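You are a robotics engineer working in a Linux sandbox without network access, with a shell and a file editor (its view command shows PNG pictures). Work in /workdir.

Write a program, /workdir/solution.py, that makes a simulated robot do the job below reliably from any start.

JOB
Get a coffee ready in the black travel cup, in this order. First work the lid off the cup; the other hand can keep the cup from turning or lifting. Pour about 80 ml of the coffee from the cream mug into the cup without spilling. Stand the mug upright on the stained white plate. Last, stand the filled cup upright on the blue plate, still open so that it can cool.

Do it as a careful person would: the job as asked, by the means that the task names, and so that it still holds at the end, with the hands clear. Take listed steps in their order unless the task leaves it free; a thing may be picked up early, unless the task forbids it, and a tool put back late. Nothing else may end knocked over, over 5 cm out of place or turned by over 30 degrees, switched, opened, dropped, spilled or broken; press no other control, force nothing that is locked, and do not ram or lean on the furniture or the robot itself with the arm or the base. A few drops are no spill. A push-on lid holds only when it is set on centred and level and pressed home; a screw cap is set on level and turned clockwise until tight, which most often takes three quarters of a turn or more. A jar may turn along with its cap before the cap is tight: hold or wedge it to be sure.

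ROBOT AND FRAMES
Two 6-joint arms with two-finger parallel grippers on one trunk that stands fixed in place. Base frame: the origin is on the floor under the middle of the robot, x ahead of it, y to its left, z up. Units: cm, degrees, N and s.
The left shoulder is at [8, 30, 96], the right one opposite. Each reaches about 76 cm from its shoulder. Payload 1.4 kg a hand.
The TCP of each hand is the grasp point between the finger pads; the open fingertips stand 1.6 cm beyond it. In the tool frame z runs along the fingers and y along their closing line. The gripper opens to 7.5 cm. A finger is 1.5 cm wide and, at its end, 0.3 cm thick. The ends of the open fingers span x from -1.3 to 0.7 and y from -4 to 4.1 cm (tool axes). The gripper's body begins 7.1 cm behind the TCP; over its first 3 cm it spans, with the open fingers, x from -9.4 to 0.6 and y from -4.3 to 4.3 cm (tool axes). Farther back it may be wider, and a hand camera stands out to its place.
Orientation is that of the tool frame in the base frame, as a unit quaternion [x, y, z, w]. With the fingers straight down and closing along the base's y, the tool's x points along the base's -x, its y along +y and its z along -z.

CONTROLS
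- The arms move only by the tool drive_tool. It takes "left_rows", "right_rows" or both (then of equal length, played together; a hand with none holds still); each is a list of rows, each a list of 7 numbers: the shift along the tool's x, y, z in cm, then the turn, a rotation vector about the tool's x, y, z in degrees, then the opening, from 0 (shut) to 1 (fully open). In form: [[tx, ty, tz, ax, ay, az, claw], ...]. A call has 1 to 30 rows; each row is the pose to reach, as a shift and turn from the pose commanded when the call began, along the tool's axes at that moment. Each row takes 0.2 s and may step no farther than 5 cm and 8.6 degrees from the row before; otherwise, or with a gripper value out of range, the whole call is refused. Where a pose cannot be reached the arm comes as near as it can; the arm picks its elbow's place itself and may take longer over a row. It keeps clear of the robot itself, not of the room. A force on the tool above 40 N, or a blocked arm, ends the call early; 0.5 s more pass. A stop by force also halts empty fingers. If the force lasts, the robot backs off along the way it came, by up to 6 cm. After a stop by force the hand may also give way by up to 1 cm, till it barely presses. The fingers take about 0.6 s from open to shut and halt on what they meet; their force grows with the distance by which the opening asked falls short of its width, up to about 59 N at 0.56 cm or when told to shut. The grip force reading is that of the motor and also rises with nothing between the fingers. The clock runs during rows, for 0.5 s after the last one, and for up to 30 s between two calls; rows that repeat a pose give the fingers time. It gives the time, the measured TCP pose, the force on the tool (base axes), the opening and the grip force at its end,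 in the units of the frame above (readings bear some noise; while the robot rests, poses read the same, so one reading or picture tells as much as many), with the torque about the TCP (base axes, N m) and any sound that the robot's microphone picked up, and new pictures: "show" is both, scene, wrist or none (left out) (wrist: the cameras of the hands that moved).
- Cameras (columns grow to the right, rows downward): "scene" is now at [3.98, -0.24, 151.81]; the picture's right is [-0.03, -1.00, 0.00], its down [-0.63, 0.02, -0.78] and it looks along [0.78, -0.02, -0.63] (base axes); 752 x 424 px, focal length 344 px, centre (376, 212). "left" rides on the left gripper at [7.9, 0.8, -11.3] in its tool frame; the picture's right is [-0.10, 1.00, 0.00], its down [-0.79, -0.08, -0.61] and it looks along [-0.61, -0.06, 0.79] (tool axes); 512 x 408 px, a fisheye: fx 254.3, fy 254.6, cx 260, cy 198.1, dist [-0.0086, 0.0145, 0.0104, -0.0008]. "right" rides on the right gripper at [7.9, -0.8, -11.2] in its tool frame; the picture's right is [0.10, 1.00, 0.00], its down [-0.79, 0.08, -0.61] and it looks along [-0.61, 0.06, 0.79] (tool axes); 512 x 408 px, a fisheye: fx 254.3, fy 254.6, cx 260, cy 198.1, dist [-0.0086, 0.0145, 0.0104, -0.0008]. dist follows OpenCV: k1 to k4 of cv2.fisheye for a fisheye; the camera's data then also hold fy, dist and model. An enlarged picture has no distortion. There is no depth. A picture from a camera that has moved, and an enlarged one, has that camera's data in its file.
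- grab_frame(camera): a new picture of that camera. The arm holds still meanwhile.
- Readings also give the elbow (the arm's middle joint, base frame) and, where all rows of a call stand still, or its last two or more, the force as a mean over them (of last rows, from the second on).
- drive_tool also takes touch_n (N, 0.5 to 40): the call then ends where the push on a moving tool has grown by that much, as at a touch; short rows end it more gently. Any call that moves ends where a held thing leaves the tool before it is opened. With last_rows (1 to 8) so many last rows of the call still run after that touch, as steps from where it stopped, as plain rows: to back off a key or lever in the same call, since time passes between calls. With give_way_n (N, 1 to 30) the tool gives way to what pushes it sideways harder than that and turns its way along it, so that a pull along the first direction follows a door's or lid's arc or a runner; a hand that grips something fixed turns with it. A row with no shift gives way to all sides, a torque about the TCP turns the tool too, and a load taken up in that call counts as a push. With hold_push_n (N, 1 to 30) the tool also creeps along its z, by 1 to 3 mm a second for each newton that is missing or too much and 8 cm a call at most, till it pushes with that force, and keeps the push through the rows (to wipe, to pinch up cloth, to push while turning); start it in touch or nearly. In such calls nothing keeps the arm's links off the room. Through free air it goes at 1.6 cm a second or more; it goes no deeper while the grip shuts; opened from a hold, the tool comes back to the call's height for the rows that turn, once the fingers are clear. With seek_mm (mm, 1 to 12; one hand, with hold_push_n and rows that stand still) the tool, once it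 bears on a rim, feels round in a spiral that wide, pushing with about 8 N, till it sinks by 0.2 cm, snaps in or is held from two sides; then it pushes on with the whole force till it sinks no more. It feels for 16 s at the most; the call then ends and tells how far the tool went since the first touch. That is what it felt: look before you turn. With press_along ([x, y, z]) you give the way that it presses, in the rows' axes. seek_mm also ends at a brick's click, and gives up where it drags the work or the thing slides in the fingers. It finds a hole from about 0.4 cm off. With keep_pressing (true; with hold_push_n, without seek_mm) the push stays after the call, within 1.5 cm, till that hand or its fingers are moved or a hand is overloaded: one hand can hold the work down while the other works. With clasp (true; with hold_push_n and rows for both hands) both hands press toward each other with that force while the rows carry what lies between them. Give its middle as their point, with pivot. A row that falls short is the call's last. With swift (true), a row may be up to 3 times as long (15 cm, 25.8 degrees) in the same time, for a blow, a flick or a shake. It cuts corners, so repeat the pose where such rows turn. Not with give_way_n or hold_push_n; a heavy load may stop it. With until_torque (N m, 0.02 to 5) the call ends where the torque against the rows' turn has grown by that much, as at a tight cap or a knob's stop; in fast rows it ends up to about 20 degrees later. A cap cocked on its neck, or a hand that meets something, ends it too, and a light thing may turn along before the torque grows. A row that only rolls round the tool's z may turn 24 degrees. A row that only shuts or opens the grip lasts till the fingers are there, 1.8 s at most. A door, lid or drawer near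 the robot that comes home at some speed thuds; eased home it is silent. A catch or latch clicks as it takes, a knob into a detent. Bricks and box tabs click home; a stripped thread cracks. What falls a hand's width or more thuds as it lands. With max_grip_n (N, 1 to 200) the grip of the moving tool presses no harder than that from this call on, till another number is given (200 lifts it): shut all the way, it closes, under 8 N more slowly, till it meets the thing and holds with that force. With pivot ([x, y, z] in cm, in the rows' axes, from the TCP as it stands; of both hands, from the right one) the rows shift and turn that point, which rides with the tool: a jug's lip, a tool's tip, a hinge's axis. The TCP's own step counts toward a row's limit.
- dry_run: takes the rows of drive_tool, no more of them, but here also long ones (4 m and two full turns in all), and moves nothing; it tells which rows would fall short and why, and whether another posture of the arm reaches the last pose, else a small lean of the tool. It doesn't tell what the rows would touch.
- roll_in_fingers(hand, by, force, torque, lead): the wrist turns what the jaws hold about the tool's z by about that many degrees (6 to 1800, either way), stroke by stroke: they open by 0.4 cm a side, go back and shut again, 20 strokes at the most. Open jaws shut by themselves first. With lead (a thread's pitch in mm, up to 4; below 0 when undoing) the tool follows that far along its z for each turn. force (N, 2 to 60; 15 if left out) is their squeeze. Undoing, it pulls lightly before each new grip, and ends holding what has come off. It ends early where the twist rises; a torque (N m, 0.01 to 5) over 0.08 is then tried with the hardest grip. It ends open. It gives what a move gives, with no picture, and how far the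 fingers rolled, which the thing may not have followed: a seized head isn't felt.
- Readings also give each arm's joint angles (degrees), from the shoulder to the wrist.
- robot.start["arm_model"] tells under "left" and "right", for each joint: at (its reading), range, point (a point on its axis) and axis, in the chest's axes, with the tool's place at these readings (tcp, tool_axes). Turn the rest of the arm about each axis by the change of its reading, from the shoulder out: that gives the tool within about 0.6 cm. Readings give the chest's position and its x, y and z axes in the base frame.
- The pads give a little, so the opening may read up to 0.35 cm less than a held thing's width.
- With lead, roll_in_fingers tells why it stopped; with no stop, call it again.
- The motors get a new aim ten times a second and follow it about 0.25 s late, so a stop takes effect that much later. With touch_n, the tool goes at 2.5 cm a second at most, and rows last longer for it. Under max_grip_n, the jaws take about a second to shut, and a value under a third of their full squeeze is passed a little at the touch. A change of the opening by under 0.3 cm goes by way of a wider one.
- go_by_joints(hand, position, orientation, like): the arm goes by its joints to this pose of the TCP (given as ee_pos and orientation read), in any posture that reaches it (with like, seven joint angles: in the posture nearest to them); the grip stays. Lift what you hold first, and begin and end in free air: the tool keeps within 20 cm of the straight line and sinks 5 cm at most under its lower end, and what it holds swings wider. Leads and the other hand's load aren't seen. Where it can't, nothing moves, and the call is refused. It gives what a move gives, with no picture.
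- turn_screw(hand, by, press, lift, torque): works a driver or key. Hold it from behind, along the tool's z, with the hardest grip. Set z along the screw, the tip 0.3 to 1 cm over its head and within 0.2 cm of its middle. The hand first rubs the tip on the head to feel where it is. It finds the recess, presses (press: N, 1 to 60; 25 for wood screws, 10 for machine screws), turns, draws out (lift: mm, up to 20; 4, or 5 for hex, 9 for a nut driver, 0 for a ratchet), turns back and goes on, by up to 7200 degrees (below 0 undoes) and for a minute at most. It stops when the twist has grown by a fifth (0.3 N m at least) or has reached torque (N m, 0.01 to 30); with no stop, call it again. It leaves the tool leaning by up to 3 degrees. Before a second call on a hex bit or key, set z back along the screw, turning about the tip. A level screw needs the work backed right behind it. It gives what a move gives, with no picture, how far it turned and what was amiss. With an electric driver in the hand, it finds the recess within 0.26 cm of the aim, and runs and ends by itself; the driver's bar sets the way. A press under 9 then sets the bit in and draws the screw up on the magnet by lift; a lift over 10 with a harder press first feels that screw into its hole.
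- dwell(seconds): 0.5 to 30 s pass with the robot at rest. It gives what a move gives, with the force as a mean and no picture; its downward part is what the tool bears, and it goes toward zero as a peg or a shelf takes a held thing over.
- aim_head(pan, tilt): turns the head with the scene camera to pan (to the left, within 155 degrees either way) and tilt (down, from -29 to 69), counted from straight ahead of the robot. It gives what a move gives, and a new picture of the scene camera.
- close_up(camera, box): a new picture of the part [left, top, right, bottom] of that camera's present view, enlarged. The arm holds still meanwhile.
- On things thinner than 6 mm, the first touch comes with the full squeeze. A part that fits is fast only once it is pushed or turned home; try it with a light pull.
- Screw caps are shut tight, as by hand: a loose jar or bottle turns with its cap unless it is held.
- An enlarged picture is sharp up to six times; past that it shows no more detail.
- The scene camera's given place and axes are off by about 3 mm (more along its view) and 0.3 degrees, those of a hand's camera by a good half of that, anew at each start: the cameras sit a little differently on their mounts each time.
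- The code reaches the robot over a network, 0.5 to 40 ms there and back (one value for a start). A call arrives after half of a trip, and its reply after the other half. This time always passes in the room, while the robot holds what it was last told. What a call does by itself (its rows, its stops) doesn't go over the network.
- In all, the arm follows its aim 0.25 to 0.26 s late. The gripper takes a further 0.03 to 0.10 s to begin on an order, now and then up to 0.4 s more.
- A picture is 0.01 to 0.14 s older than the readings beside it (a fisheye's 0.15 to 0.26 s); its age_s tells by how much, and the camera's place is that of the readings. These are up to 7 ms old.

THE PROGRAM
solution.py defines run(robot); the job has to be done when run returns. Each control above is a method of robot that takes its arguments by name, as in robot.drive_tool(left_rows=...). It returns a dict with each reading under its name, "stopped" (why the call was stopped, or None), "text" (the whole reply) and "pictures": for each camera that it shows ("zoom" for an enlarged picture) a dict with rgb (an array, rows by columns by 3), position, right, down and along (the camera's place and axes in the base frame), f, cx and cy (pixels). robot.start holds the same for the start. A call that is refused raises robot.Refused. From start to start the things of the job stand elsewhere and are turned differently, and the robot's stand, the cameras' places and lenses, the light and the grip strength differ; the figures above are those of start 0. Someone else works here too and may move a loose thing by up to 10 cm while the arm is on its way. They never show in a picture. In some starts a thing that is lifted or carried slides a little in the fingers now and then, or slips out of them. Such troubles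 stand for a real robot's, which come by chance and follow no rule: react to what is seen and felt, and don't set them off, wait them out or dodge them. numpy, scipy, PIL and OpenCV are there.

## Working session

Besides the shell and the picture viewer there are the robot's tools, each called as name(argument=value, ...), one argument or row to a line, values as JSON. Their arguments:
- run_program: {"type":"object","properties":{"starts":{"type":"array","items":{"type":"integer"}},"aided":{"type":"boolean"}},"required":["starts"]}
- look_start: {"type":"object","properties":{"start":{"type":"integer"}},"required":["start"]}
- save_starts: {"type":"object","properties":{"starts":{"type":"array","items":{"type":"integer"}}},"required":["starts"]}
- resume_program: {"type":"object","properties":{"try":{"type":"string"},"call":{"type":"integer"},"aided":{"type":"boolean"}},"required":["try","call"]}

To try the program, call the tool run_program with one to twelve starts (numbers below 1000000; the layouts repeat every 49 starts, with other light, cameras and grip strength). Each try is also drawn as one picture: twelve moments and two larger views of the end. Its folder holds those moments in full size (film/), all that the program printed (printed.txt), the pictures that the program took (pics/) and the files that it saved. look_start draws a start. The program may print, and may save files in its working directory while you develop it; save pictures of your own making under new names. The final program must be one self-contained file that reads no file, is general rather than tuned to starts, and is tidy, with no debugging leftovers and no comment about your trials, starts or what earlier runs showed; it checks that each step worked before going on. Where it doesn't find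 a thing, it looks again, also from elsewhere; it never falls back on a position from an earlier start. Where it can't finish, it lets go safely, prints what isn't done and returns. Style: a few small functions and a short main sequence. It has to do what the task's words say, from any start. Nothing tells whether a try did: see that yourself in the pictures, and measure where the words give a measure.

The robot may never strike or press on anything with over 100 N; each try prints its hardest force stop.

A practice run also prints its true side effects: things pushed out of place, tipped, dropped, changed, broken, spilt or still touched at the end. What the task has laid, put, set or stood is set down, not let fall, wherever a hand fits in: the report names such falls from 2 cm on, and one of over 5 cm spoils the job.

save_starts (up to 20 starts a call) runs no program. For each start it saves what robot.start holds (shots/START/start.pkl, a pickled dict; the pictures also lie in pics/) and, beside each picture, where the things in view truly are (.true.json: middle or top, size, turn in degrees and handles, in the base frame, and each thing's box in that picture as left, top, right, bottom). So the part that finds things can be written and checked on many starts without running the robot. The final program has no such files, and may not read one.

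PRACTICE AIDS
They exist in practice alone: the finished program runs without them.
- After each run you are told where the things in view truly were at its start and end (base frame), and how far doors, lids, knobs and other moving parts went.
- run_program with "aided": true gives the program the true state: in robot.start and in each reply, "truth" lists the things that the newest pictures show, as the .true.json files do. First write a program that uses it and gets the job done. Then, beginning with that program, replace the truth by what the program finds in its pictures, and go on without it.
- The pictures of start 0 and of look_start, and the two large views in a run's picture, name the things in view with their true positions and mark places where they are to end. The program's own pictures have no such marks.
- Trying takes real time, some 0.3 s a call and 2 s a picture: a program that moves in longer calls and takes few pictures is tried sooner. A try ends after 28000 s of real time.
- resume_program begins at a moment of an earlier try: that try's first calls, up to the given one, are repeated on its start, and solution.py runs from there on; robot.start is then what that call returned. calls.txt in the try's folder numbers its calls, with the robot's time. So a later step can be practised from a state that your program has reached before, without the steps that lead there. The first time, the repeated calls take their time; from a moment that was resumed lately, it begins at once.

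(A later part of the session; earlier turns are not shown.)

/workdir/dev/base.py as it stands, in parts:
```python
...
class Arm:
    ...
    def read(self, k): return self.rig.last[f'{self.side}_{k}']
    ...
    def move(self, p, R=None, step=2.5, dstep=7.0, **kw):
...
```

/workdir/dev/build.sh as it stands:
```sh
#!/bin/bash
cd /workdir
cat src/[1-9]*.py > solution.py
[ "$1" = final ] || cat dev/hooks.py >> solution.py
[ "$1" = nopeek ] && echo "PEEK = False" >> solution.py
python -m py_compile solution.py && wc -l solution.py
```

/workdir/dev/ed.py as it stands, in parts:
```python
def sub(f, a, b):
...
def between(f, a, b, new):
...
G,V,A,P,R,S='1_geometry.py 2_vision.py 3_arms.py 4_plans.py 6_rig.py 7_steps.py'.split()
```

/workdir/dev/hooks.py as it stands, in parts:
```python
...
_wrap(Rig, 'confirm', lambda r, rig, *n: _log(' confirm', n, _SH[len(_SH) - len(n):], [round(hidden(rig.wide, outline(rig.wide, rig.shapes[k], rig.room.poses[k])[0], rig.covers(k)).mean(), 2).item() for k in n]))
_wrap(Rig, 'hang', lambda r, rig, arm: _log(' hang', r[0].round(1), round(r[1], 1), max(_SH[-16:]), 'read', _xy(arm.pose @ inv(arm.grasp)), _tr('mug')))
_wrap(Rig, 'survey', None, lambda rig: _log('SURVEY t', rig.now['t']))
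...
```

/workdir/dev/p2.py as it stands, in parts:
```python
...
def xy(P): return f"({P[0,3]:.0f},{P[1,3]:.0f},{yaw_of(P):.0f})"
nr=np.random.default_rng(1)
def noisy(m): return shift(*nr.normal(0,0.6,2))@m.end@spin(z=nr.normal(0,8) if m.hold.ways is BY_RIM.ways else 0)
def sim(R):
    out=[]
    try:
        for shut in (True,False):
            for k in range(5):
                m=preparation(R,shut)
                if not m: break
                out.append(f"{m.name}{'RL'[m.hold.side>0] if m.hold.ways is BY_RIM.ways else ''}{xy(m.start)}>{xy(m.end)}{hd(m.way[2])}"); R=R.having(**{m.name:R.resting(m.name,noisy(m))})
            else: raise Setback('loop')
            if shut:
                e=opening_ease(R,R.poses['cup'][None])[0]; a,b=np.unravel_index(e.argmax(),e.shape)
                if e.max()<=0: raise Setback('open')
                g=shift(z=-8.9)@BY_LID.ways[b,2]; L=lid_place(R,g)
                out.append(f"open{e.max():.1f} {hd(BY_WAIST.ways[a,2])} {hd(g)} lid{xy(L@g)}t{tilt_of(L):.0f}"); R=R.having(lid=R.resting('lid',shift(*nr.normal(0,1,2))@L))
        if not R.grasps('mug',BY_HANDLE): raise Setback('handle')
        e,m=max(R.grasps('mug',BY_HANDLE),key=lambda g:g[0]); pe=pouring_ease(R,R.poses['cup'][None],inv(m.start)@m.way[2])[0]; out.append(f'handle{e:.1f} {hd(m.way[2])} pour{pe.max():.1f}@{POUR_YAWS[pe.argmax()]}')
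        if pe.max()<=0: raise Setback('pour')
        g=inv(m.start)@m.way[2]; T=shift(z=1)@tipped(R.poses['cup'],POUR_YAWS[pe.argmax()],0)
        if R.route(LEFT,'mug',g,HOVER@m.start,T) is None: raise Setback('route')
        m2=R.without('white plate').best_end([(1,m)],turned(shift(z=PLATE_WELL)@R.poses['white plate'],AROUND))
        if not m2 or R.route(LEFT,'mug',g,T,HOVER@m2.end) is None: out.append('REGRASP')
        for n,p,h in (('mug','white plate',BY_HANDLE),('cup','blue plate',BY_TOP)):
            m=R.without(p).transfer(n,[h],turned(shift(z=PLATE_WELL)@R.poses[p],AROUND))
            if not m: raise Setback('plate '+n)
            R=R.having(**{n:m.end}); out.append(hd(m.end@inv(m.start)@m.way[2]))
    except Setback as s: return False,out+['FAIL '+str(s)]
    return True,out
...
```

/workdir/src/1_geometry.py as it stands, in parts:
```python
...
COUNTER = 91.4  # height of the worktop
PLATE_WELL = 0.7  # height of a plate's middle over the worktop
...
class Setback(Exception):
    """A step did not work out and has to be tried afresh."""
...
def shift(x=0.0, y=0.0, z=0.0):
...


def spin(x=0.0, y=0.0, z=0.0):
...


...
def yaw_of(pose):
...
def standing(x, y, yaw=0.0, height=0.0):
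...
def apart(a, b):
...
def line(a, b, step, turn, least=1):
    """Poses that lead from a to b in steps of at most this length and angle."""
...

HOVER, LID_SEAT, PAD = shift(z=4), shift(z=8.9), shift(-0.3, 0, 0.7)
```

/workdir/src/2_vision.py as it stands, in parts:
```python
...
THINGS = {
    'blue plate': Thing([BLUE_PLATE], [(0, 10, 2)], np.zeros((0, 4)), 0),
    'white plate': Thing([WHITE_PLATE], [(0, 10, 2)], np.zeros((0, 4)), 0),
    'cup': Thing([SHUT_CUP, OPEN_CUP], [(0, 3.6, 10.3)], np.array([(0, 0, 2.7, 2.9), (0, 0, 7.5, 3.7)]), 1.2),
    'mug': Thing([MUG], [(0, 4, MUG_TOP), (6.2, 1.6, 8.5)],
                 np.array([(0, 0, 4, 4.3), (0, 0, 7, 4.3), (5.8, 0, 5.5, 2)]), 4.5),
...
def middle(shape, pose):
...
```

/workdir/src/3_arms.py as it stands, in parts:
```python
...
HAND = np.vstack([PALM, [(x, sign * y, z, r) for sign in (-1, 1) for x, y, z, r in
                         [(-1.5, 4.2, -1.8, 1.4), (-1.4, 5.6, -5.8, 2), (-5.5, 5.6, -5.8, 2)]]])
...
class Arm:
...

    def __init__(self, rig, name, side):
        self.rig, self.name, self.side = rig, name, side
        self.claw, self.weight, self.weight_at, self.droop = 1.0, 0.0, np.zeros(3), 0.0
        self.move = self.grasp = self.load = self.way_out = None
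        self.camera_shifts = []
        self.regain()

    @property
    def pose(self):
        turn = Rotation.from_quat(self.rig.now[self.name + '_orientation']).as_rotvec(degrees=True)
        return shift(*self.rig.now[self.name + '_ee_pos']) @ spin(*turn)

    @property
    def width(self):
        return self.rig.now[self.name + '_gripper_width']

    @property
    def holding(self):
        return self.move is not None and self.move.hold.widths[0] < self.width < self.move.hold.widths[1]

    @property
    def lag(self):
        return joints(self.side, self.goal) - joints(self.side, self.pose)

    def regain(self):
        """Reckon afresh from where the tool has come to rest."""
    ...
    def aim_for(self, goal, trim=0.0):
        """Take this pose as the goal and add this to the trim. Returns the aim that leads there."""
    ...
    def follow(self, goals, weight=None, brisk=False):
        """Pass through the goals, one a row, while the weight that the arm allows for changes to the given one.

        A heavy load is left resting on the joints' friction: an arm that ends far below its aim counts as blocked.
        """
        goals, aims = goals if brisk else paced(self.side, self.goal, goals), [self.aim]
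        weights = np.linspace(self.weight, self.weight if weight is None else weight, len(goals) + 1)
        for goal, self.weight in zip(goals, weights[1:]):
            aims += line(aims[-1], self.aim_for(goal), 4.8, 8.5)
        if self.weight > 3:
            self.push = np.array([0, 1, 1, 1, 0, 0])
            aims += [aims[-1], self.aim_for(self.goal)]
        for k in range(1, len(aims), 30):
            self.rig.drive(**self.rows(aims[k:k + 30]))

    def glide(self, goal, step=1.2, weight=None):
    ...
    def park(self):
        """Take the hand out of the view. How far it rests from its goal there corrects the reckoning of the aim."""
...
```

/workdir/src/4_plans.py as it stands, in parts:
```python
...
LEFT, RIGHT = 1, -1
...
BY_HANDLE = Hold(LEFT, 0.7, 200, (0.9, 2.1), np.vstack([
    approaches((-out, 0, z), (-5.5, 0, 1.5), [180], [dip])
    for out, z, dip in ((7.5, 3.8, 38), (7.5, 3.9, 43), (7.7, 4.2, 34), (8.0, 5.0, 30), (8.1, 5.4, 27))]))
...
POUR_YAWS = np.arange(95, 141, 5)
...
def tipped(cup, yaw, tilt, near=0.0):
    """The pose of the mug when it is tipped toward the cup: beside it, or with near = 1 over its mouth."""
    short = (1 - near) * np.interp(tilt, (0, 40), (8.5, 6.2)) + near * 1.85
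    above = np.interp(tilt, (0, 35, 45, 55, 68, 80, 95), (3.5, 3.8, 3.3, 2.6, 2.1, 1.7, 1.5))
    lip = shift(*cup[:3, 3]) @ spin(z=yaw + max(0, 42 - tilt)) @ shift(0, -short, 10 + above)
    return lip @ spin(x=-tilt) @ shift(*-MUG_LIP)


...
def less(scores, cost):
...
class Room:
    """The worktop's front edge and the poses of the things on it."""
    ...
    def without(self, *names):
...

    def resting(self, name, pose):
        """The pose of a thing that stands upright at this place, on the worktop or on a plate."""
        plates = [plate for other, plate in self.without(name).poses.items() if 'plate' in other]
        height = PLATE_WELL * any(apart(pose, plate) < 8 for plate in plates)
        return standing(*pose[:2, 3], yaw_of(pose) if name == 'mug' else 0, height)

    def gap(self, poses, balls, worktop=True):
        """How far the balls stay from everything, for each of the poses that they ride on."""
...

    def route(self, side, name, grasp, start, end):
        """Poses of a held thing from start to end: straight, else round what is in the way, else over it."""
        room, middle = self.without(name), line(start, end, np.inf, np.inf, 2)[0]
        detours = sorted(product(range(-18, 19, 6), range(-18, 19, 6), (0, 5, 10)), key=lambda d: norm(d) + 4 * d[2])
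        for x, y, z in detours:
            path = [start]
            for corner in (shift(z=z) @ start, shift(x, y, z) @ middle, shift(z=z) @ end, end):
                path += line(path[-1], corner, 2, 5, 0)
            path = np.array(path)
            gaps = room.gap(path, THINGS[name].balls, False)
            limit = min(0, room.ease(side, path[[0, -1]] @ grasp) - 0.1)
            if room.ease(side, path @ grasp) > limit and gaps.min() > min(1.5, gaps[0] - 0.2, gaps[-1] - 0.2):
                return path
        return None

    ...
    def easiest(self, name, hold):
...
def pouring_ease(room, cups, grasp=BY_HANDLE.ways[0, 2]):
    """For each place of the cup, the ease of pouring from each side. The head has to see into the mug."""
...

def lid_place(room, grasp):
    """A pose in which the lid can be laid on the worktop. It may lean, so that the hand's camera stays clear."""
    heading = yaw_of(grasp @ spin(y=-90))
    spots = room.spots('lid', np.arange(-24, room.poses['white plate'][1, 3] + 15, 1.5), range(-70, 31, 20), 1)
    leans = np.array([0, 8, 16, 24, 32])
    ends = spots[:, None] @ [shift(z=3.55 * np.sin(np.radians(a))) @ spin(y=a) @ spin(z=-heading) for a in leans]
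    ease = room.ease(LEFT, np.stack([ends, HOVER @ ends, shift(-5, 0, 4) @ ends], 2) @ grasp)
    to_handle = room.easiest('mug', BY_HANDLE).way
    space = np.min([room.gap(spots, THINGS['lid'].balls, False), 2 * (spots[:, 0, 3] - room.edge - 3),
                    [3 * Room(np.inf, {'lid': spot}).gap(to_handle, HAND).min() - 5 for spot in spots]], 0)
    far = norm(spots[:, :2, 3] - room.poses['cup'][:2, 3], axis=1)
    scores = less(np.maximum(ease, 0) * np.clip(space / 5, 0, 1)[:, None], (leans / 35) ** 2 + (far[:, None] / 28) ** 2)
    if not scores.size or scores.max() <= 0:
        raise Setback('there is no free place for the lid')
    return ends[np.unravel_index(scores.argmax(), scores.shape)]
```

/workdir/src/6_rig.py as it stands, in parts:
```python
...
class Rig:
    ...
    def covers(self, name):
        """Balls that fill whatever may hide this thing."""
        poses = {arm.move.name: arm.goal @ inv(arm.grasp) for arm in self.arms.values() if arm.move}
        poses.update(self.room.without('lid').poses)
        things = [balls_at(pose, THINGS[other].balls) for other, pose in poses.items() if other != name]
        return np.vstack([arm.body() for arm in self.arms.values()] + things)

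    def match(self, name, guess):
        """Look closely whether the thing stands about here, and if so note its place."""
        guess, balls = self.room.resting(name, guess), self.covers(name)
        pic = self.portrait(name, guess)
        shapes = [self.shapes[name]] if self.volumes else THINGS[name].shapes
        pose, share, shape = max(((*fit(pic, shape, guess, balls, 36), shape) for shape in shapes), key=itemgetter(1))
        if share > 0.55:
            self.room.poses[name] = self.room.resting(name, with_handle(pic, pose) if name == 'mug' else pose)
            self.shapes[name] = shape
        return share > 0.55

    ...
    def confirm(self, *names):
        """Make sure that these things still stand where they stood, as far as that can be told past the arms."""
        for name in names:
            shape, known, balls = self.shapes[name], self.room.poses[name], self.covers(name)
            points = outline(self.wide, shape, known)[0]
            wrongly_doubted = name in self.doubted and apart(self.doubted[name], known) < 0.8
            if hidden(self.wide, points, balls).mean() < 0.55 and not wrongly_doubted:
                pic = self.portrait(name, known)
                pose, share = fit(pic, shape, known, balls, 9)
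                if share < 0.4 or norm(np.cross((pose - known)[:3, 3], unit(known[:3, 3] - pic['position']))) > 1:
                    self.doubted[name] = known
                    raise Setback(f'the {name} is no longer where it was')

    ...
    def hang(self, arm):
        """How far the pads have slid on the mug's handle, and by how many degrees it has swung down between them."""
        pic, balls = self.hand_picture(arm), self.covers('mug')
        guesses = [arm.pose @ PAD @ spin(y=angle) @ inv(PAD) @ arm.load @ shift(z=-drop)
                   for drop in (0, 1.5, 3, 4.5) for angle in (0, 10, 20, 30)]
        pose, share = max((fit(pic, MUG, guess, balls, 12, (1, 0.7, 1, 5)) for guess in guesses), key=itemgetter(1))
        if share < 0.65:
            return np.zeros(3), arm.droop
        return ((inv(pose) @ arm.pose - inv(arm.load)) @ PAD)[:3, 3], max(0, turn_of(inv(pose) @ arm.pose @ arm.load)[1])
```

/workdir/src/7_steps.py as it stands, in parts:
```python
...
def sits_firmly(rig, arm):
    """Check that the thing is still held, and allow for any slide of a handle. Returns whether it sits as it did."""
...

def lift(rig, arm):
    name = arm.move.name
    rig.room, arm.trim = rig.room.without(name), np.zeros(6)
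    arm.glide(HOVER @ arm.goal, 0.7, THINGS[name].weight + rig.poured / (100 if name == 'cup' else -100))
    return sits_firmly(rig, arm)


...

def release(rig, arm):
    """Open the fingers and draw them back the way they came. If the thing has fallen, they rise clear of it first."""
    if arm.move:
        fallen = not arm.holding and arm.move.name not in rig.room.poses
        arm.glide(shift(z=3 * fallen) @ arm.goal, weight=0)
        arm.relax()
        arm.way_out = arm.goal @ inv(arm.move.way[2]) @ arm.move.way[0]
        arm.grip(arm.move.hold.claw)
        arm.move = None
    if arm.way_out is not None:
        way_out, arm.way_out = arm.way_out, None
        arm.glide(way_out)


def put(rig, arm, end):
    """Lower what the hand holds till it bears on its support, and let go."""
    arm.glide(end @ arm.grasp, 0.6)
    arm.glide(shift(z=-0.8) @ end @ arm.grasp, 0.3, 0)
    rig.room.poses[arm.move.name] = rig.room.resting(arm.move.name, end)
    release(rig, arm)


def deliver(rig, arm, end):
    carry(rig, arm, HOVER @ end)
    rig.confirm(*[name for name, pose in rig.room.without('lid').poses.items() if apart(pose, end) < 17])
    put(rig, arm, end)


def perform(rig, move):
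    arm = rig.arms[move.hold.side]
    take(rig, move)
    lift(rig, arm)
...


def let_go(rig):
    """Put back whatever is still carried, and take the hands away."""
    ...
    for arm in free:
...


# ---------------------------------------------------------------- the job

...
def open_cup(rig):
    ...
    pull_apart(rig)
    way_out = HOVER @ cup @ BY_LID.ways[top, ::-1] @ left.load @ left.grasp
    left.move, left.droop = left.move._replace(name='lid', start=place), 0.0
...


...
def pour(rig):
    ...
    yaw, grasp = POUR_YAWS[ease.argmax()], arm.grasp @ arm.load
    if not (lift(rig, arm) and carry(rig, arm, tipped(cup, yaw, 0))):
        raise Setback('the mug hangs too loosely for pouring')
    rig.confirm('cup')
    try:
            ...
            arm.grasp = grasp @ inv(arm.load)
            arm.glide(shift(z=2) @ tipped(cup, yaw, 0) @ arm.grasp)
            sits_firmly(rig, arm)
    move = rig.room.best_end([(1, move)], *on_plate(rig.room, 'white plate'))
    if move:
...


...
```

View /workdir/pics/m.png

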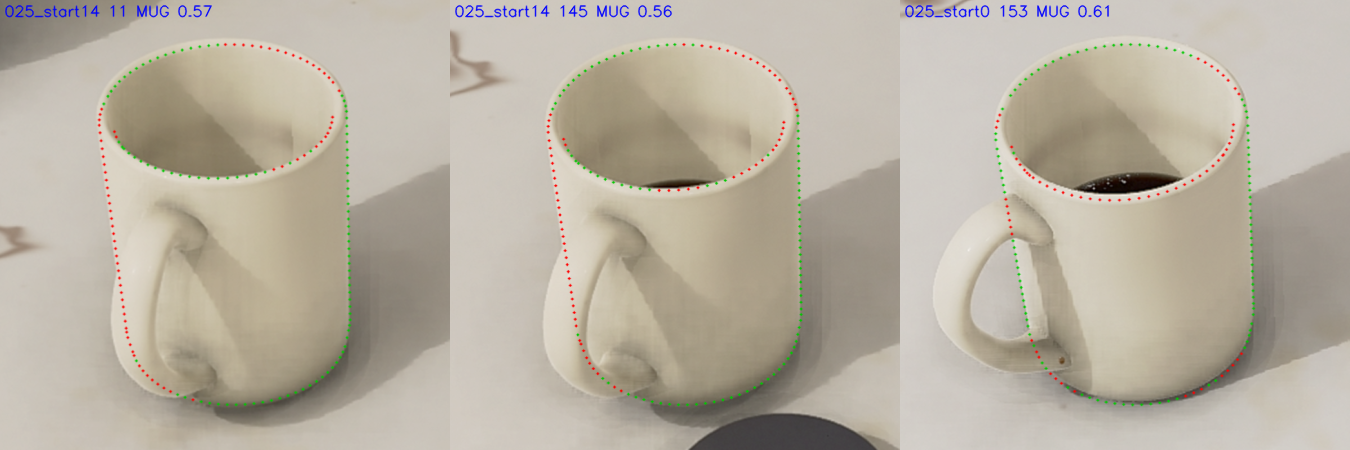

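```bash
cd /workdir && rm -rf /tmp/src_025 && cp -r src /tmp/src_025 && cat dev/ed.py && python3 - <<'E'
exec(open('dev/ed.py').read())
sub(A,"aims += [aims[-1], self.aim_for(self.goal)]","aims += [aims[-1]] + [self.aim_for(self.goal)] * 3")
sub(G,"HOVER, LID_SEAT, PAD = shift(z=4),","HOVER, LID_SEAT, PAD = shift(z=2.3),")
sub(P,"(3.5, 3.8, 3.3, 2.6, 2.1, 1.7, 1.5)","(1.8, 3.8, 3.3, 2.6, 2.1, 1.7, 1.5)")
sub(P,'''    def resting(self, name, pose):
        """The pose of a thing that stands upright at this place, on the worktop or on a plate."""
        plates = [plate for other, plate in self.without(name).poses.items() if 'plate' in other]
        height = PLATE_WELL * any(apart(pose, plate) < 8 for plate in plates)
        return standing(*pose[:2, 3], yaw_of(pose) if name == 'mug' else 0, height)
''','''    def to_plate(self, pose):
        return min((apart(pose, plate) for name, plate in self.poses.items() if 'plate' in name), default=np.inf)

    def resting(self, name, pose):
        """The pose of a thing that stands upright at this place, on the worktop or on a plate."""
        height = PLATE_WELL * (self.without(name).to_plate(pose) < 8)
        return standing(*pose[:2, 3], yaw_of(pose) if name == 'mug' else 0, height)

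    def over_rims(self, pose, sag):
        """The pose of a carried thing, raised if it is near a plate."""
        height = np.interp(self.to_plate(pose), (15.5, 22), (4.7 + sag, 0))
        return shift(z=max(0, COUNTER + height - pose[2, 3])) @ pose
''')
sub(P,'''    def route(self, side, name, grasp, start, end):''','''    def route(self, side, name, grasp, start, end, sag=0.0):''')
sub(P,'''            path = np.array(path)
            gaps =''','''            path = np.array([room.over_rims(pose, sag) for pose in path])
            gaps =''')
sub(P,"range(-18, 19, 6), (0, 5, 10)), key=lambda d: norm(d) + 4 * d[2])","range(-18, 19, 6), (0, 4, 11)), key=lambda d: norm(d) + 6 * d[2])")
between(P,"def lid_place(room, grasp):","    if not scores.size",'''def lid_room(room, spots):
    """1 for places where the lid is well out of the way of all that follows, falling to 0 for those where it is not."""
    cup, mug, white, blue = itemgetter('cup', 'mug', 'white plate', 'blue plate')(room.poses)
    beside = tipped(cup, POUR_YAWS[pouring_ease(room, cup[None]).argmax()], 0)
    lanes = np.vstack([np.linspace(a, b, 16) for a, b in ((beside, mug), (beside, white), (cup, blue))])
    aside = norm(spots[:, None, :2, 3] - lanes[:, :2, 3], axis=-1)
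    to_handle = room.easiest('mug', BY_HANDLE).way
    space = np.min([room.gap(spots, THINGS['lid'].balls, False), 2 * (spots[:, 0, 3] - room.edge - 3), aside[:, 0] - 8,
                    [3 * Room(np.inf, {'lid': spot}).gap(to_handle, HAND).min() - 5 for spot in spots]], 0)
    return np.clip(space / 5, 0, 1) * np.interp(aside.min(1), (7, 11), (0.05, 1))


def lid_place(room, grasp):
    """A pose in which the lid can be laid on the worktop. It may lean, so that the hand's camera stays clear."""
    heading = yaw_of(grasp @ spin(y=-90))
    spots = room.spots('lid', np.arange(-24, room.poses['white plate'][1, 3] + 18, 1.5), range(-70, 31, 20), 1)
    leans = np.array([0, 8, 16, 24, 32])
    ends = spots[:, None] @ [shift(z=3.55 * np.sin(np.radians(a))) @ spin(y=a) @ spin(z=-heading) for a in leans]
    ease = room.ease(LEFT, np.stack([ends, HOVER @ ends, shift(-5, 0, 4) @ ends], 2) @ grasp)
    far = norm(spots[:, :2, 3] - room.poses['cup'][:2, 3], axis=1)
    scores = less(np.maximum(ease, 0) * lid_room(room, spots)[:, None], (leans / 35) ** 2 + (far[:, None] / 28) ** 2)
''')
sub(R,'''        if share > 0.55:
''','''        if share > 0.43:
''')
sub(R,"return share > 0.55","return share > 0.43")
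sub(R,"if share < 0.4 or norm","if share < 0.3 or norm")
sub(R,"for angle in (0, 10, 20, 30)]","for angle in (0, 10, 20, 30, 40)]")
between(S,"def lift(rig, arm):","def release(rig, arm):",'''def check_grip(rig, arm):
    if not sits_firmly(rig, arm):
        raise Setback(f'the {arm.move.name} hangs too loosely in the fingers')


def lift(rig, arm):
    """Raise the thing just off the worktop, where it comes to no harm if it slips."""
    name = arm.move.name
    rig.room, arm.trim = rig.room.without(name), np.zeros(6)
    arm.glide(HOVER @ arm.goal, 0.5, THINGS[name].weight + rig.poured / (100 if name == 'cup' else -100))


def course(rig, arm, end):
    """The poses that take what the hand holds to just over this one."""
    path = rig.room.route(arm.side, arm.move.name, inv(arm.load), arm.carried, HOVER @ end, arm.sag)
    if path is None:
        raise Setback(f'there is no free way for the {arm.move.name}')
    return np.array([*line(arm.carried, path[0], 1, 4, 0), *path])


def carry(rig, arm, end):
    """Follow the course, checking the grip before setting out and again before rising over a rim."""
    check_grip(rig, arm)
    path = course(rig, arm, end)
    rise = np.argmax(path[:, 2, 3] > arm.carried[2, 3] + 0.5)
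    if rise:
        arm.follow(path[:rise] @ arm.grasp)
        check_grip(rig, arm)
    arm.follow(path[rise:] @ arm.grasp)


''')
between(S,"def put(rig, arm, end):","def perform(rig, move):",'''def put(rig, arm, end):
    """Lower what the hand holds till it bears on its support, and let go."""
    sits_firmly(rig, arm)
    if arm.carried[2, 3] > end[2, 3]:
        arm.glide(end @ arm.grasp, 0.6)
    arm.glide(shift(z=-0.8) @ end @ arm.grasp, 0.3, 0)
    rig.room.poses[arm.move.name] = rig.room.resting(arm.move.name, end)
    release(rig, arm)


def deliver(rig, arm, end):
    carry(rig, arm, end)
    rig.confirm(*[name for name, pose in rig.room.without('lid').poses.items() if apart(pose, end) < 17])
    put(rig, arm, end)


''')
between(S,"def let_go(rig):","# ---------------------------------------------------------------- the job",'''def put_away(rig, arm):
    """Stand a carried mug or cup down on the spot if that is free, else where it came from. The lid has its place."""
    name, end = arm.move.name, standing(*arm.carried[:2, 3], yaw_of(arm.carried))
    free = rig.room.gap(shift(z=-2) @ end, THINGS[name].balls, False) > 0.5 and end[0, 3] > rig.room.edge + 5
    if name == 'lid' or not free:
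        end = arm.move.start
        if apart(end, arm.carried) > 2:
            arm.follow(course(rig, arm, end) @ arm.grasp)
    put(rig, arm, end)


def let_go(rig):
    """Take the hands away, and put down whatever they still carry."""
    laden = [arm for arm in rig.arms.values() if arm.holding and arm.move.name not in rig.room.poses]
    free = [arm for arm in rig.arms.values() if arm not in laden]
    for arm in free:
        release(rig, arm)
    for arm in free:
        arm.park()
    for arm in laden:
        put_away(rig, arm)


''')
sub(S,"way_out = HOVER @ cup @","way_out = shift(z=4) @ cup @")
sub(S,'''    if not (lift(rig, arm) and carry(rig, arm, tipped(cup, yaw, 0))):
        raise Setback('the mug hangs too loosely for pouring')
    rig.confirm('cup')''','''    lift(rig, arm)
    carry(rig, arm, inv(HOVER) @ tipped(cup, yaw, 0))
    check_grip(rig, arm)
    rig.confirm('cup')''')
sub(S,'''            arm.glide(shift(z=2) @ tipped(cup, yaw, 0) @ arm.grasp)
            sits_firmly(rig, arm)
''','''            arm.glide(rig.room.over_rims(shift(z=1) @ tipped(cup, yaw, 0), arm.sag) @ arm.grasp)
''')
sub(A,'''    @property
    def lag(self):''','''    @property
    def carried(self):
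        return self.goal @ inv(self.grasp)

    @property
    def sag(self):
        """How much lower than it is meant to the load may hang."""
        return self.droop / 6 + self.weight / 8

    @property
    def lag(self):''')
sub(R,"arm.goal @ inv(arm.grasp) for arm","arm.carried for arm")
E
sed -i 's/_wrap(None, .carry., lambda r, rig, arm, end: _peek(arm, .carried.))/_wrap(None, "put", None, lambda rig, arm, end: _peek(arm, "carried"))/; s/max(_SH\[-16:\])/max(_SH[-20:])/' dev/hooks.py
sed -i 's/T=shift(z=1)@tipped/T=tipped/' dev/p2.py
dev/build.sh nopeek; python3 dev/p2.py | cut -c1-230
```

```text
def sub(f, a, b):
    f='/workdir/src/'+f; s=open(f).read(); assert s.count(a)==1,(f,a,s.count(a)); open(f,'w').write(s.replace(a,b))
def between(f, a, b, new):
    f='/workdir/src/'+f; s=open(f).read(); i=s.index(a); j=s.index(b,i) if b else len(s); open(f,'w').write(s[:i]+new+s[j:])
G,V,A,P,R,S='1_geometry.py 2_vision.py 3_arms.py 4_plans.py 6_rig.py 7_steps.py'.split()
1360 solution.py
0 mugL(57,5,62)>(57,14,125)h-58/d35 cup(61,-12,0)>(57,-10,0)h0/d40 open0.6 h84/d38 h-70/d20 lid(59,53,170)t16 handle1.0 h-52/d38 pour0.8@115 h-40/d38 h-10/d30 3.7
1 mugL(53,7,81)>(52,11,155)h-69/d40 cup(62,-15,0)>(48,-10,0)h0/d40 open1.0 h88/d46 h-70/d25 lid(44,2,170)t16 handle1.0 h-23/d38 pour1.0@95 h-20/d38 h-30/d40 4.4
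2 mugL(37,20,36)>(37,20,125)h-64/d50 cup(60,-2,0)>(47,-2,0)h20/d35 open1.0 h98/d46 h-90/d25 lid(37,5,130)t16 handle1.0 h-55/d38 pour1.0@105 h-30/d38 h-20/d40 4.2
3 mugL(50,9,-129)>(54,14,-175)h21/d45 cup(64,-13,0)>(50,-6,0)h0/d35 open0.9 h94/d46 h-70/d25 lid(42,3,150)t16 handle1.0 h13/d38 pour1.0@100 h10/d38 h-30/d40 3.9
4 mugL(49,8,-5)>(42,17,110)h-85/d35 cup(56,-8,0)>(44,-2,0)h-10/d40 open1.0 h102/d46 h-55/d30 lid(58,51,-170)t16 handle1.0 h-53/d38 pour1.0@105 h-50/d38 h-20/d40 3.1
5 mugL(57,13,-148)>(52,11,155)h12/d40 open1.0 h100/d46 h-60/d25 lid(58,48,-170)t24 handle0.9 h-38/d38 pour1.0@105 h-40/d38 h-20/d40 0.7
6 cup(63,6,0)>(42,0,0)h30/d20 mugL(47,14,-136)>(48,17,-175)h-6/d50 open0.7 h100/d46 h-70/d25 lid(42,56,150)t16 handle1.0 h4/d38 pour1.0@105 h0/d38 h-20/d40 1.8
7 mug(73,1,-176)>(64,8,-175)h4/d27 open0.9 h80/d46 h-80/d15 lid(52,47,150)t16 handle1.0 h5/d38 pour0.6@105 h-0/d38 h0/d25 0.9
8 cup(61,3,0)>(42,-6,0)h40/d25 open0.9 h102/d46 h-60/d35 lid(58,49,-170)t16 handle1.0 h-15/d38 pour1.0@100 h-20/d38 h-20/d40 0.8
9 mugL(41,9,72)>(52,14,155)h-88/d45 cup(60,1,0)>(44,2,0)h10/d30 open1.0 h104/d46 h-70/d25 lid(42,51,150)t16 handle1.0 h-25/d38 pour1.0@110 h-30/d38 h-10/d40 1.8
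10 mugL(58,5,-94)>(52,8,-175)h16/d30 open0.9 h96/d46 h-60/d25 lid(56,42,150)t24 handle1.0 h7/d38 pour1.0@95 h10/d38 h-30/d40 0.5
11 mugL(42,12,-70)>(46,14,-175)h30/d35 cup(61,8,0)>(42,-2,0)h50/d20 open0.8 h100/d46 h-55/d25 lid(42,-18,130)t16 handle1.0 h7/d38 pour1.0@105 h10/d38 h-20/d40 1.8
12 mugL(67,12,65)>(52,20,140)h-35/d25 open0.4 h96/d42 h-65/d25 lid(54,57,170)t16 handle1.0 h-43/d38 pour1.0@110 h-40/d38 h10/d40 1.5
13 mugL(51,14,-138)>(48,23,-175)h-8/d50 cup(48,-1,0)>(42,6,0)h0/d40 open1.0 h108/d46 h-70/d25 lid(58,10,170)t24 handle1.0 h7/d38 pour1.0@115 h10/d38 h-10/d40 1.6
14 cup(60,-9,0)>(57,-10,0)h10/d40 open0.6 h82/d46 h-70/d20 lid(57,48,150)t16 handle0.3 h-21/d34 pour0.8@115 h-20/d34 h-10/d35 1.0
15 mugL(41,6,-36)>(37,0,-160)h24/d30 cup(59,0,0)>(51,-3,40)h30/d35 open0.6 h94/d46 h-90/d25 lid(37,-15,170)t16 handle0.6 h19/d43 pour1.0@105 h20/d43 h-10/d40 2.2
16 cup(53,-15,0)>(42,-9,0)h-30/d40 open0.9 h92/d46 h-65/d35 lid(58,18,-170)t16 handle1.0 h-6/d38 pour1.0@95 h-10/d38 h-30/d40 0.9
17 mugL(43,13,67)>(52,14,155)h-83/d35 cup(56,4,0)>(44,2,0)h60/d30 open1.0 h104/d46 h-65/d25 lid(44,50,150)t16 handle1.0 h-20/d38 pour1.0@110 h-20/d38 h-10/d40 2.0
18 mugL(54,11,20)>(52,17,125)h-80/d25 cup(54,-2,0)>(52,-9,0)h0/d40 open1.0 h88/d46 h-70/d25 lid(54,51,150)t16 handle1.0 h-61/d38 pour0.9@105 h-40/d38 h0/d20 2.1
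19 mugL(48,3,-111)>(52,14,155)h29/d30 cup(60,-3,0)>(44,2,0)h10/d35 open1.0 h104/d46 h-65/d25 lid(56,51,-170)t24 handle1.0 h-21/d38 pour1.0@110 h-20/d38 h-10/d40 1.5
```

```bash
cd /workdir && python3 - <<'E'
exec(open('dev/ed.py').read())
sub(P,"np.interp(aside.min(1), (7, 11), (0.05, 1))","np.interp(aside.min(1), (5, 9), (0.1, 1))")
sub(P,"aside[:, 0] - 8,","2 * aside[:, 0] - 17,")
s=open('dev/p2.py').read()
s=s.replace("""        if R.route(LEFT,'mug',g,HOVER@m.start,T) is None: raise Setback('route')
""","""        r=R.route(LEFT,'mug',g,HOVER@m.start,T)
        if r is None: raise Setback('route')
        out.append(rt(R,r))
""").replace("""        if not m2 or R.route(LEFT,'mug',g,T,HOVER@m2.end) is None: out.append('REGRASP')
""","""        r=m2 and R.route(LEFT,'mug',g,shift(z=1)@T,HOVER@m2.end)
        out.append('REGRASP' if r is None else rt(R,r))
""").replace("nr=np.random","""def rt(R,r):
    d=norm(r[:,:2,3]-R.poses['lid'][:2,3],axis=1); return f"[z{r[:,2,3].max()-COUNTER:.1f} lid{d.min():.0f}]"
nr=np.random""")
open('dev/p2.py','w').write(s)
E
python3 dev/p2.py | sed 's/^\([0-9]*\) .*lid(/\1 lid(/' | cut -c1-130
```

```text
0 lid(59,53,170)t16 handle1.0 h-52/d38 pour0.8@115 [z2.3 lid38] [z4.7 lid18] h-40/d38 h-10/d30 2.6
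1 lid(44,2,170)t16 handle1.0 h-23/d38 pour1.0@95 [z2.3 lid12] [z4.7 lid12] h-20/d38 h-30/d40 2.7
2 lid(37,5,130)t16 handle1.0 h-55/d38 pour1.0@105 [z2.3 lid13] [z4.7 lid17] h-30/d38 h-20/d40 2.6
3 lid(42,3,150)t16 handle1.0 h13/d38 pour1.0@100 [z2.3 lid14] [z4.7 lid14] h10/d38 h-30/d40 2.5
4 lid(42,-18,150)t8 handle1.0 h-53/d38 pour1.0@105 [z2.4 lid27] [z4.7 lid27] h-50/d38 h-20/d40 2.3
5 lid(42,9,170)t8 handle0.9 h-38/d38 pour1.0@105 [z2.3 lid10] [z4.7 lid10] h-40/d38 h-20/d40 0.5
6 lid(42,56,150)t16 handle1.0 h4/d38 pour1.0@105 [z2.3 lid40] [z4.7 lid19] h0/d38 h-20/d40 1.2
7 lid(52,47,150)t16 handle1.0 h5/d38 pour0.6@105 [z2.3 lid40] [z4.7 lid18] h-0/d38 h0/d25 0.8
8 lid(58,49,-170)t16 handle1.0 h-15/d38 pour1.0@100 [z2.3 lid43] [z4.7 lid19] h-20/d38 h-20/d40 0.8
9 lid(42,51,150)t16 handle1.0 h-25/d38 pour1.0@110 [z2.3 lid38] [z4.7 lid18] h-30/d38 h-10/d40 1.8
10 lid(42,-21,150)t8 handle1.0 h7/d38 pour1.0@95 [z3.0 lid25] [z4.7 lid25] h10/d38 h-30/d40 0.5
11 lid(42,-16,130)t16 handle1.0 h7/d38 pour1.0@105 [z2.3 lid26] [z4.7 lid26] h10/d38 h-20/d40 1.5
12 lid(54,57,170)t16 handle1.0 h-43/d38 pour1.0@110 [z2.3 lid36] [z4.7 lid19] h-40/d38 h10/d40 1.4
13 lid(58,10,170)t24 handle1.0 h7/d38 pour1.0@115 [z2.7 lid14] [z4.7 lid14] h10/d38 h-10/d40 1.5
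14 lid(57,48,150)t16 handle0.3 h-21/d34 pour0.8@115 [z2.3 lid45] [z4.7 lid18] h-20/d34 h-10/d35 0.9
15 lid(37,-15,170)t16 handle0.6 h19/d43 pour1.0@105 [z3.3 lid16] [z4.7 lid32] h20/d43 h-10/d40 1.9
16 lid(58,18,-170)t16 handle1.0 h-6/d38 pour1.0@95 [z2.3 lid17] [z4.7 lid10] h-10/d38 h-30/d40 0.9
17 lid(44,50,150)t16 handle1.0 h-20/d38 pour1.0@110 [z2.3 lid35] [z4.7 lid18] h-20/d38 h-10/d40 1.8
18 lid(54,51,150)t16 handle1.0 h-61/d38 pour0.9@105 [z2.3 lid34] [z4.7 lid18] h-40/d38 h0/d20 2.2
19 lid(56,51,-170)t24 handle1.0 h-21/d38 pour1.0@110 [z2.3 lid36] [z4.7 lid18] h-20/d38 h-10/d40 1.6
```

```bash
cd /workdir && python3 - <<'E'
exec(open('dev/ed.py').read())
sub(P,'''        for x, y, z in detours:
            path = [start]
''','''        for x, y, z in detours:
            if x < min(0, self.edge + 4 - middle[0, 3]):
                continue
            path = [start]
''')
E
dev/build.sh nopeek
```

```text
1362 solution.py
```

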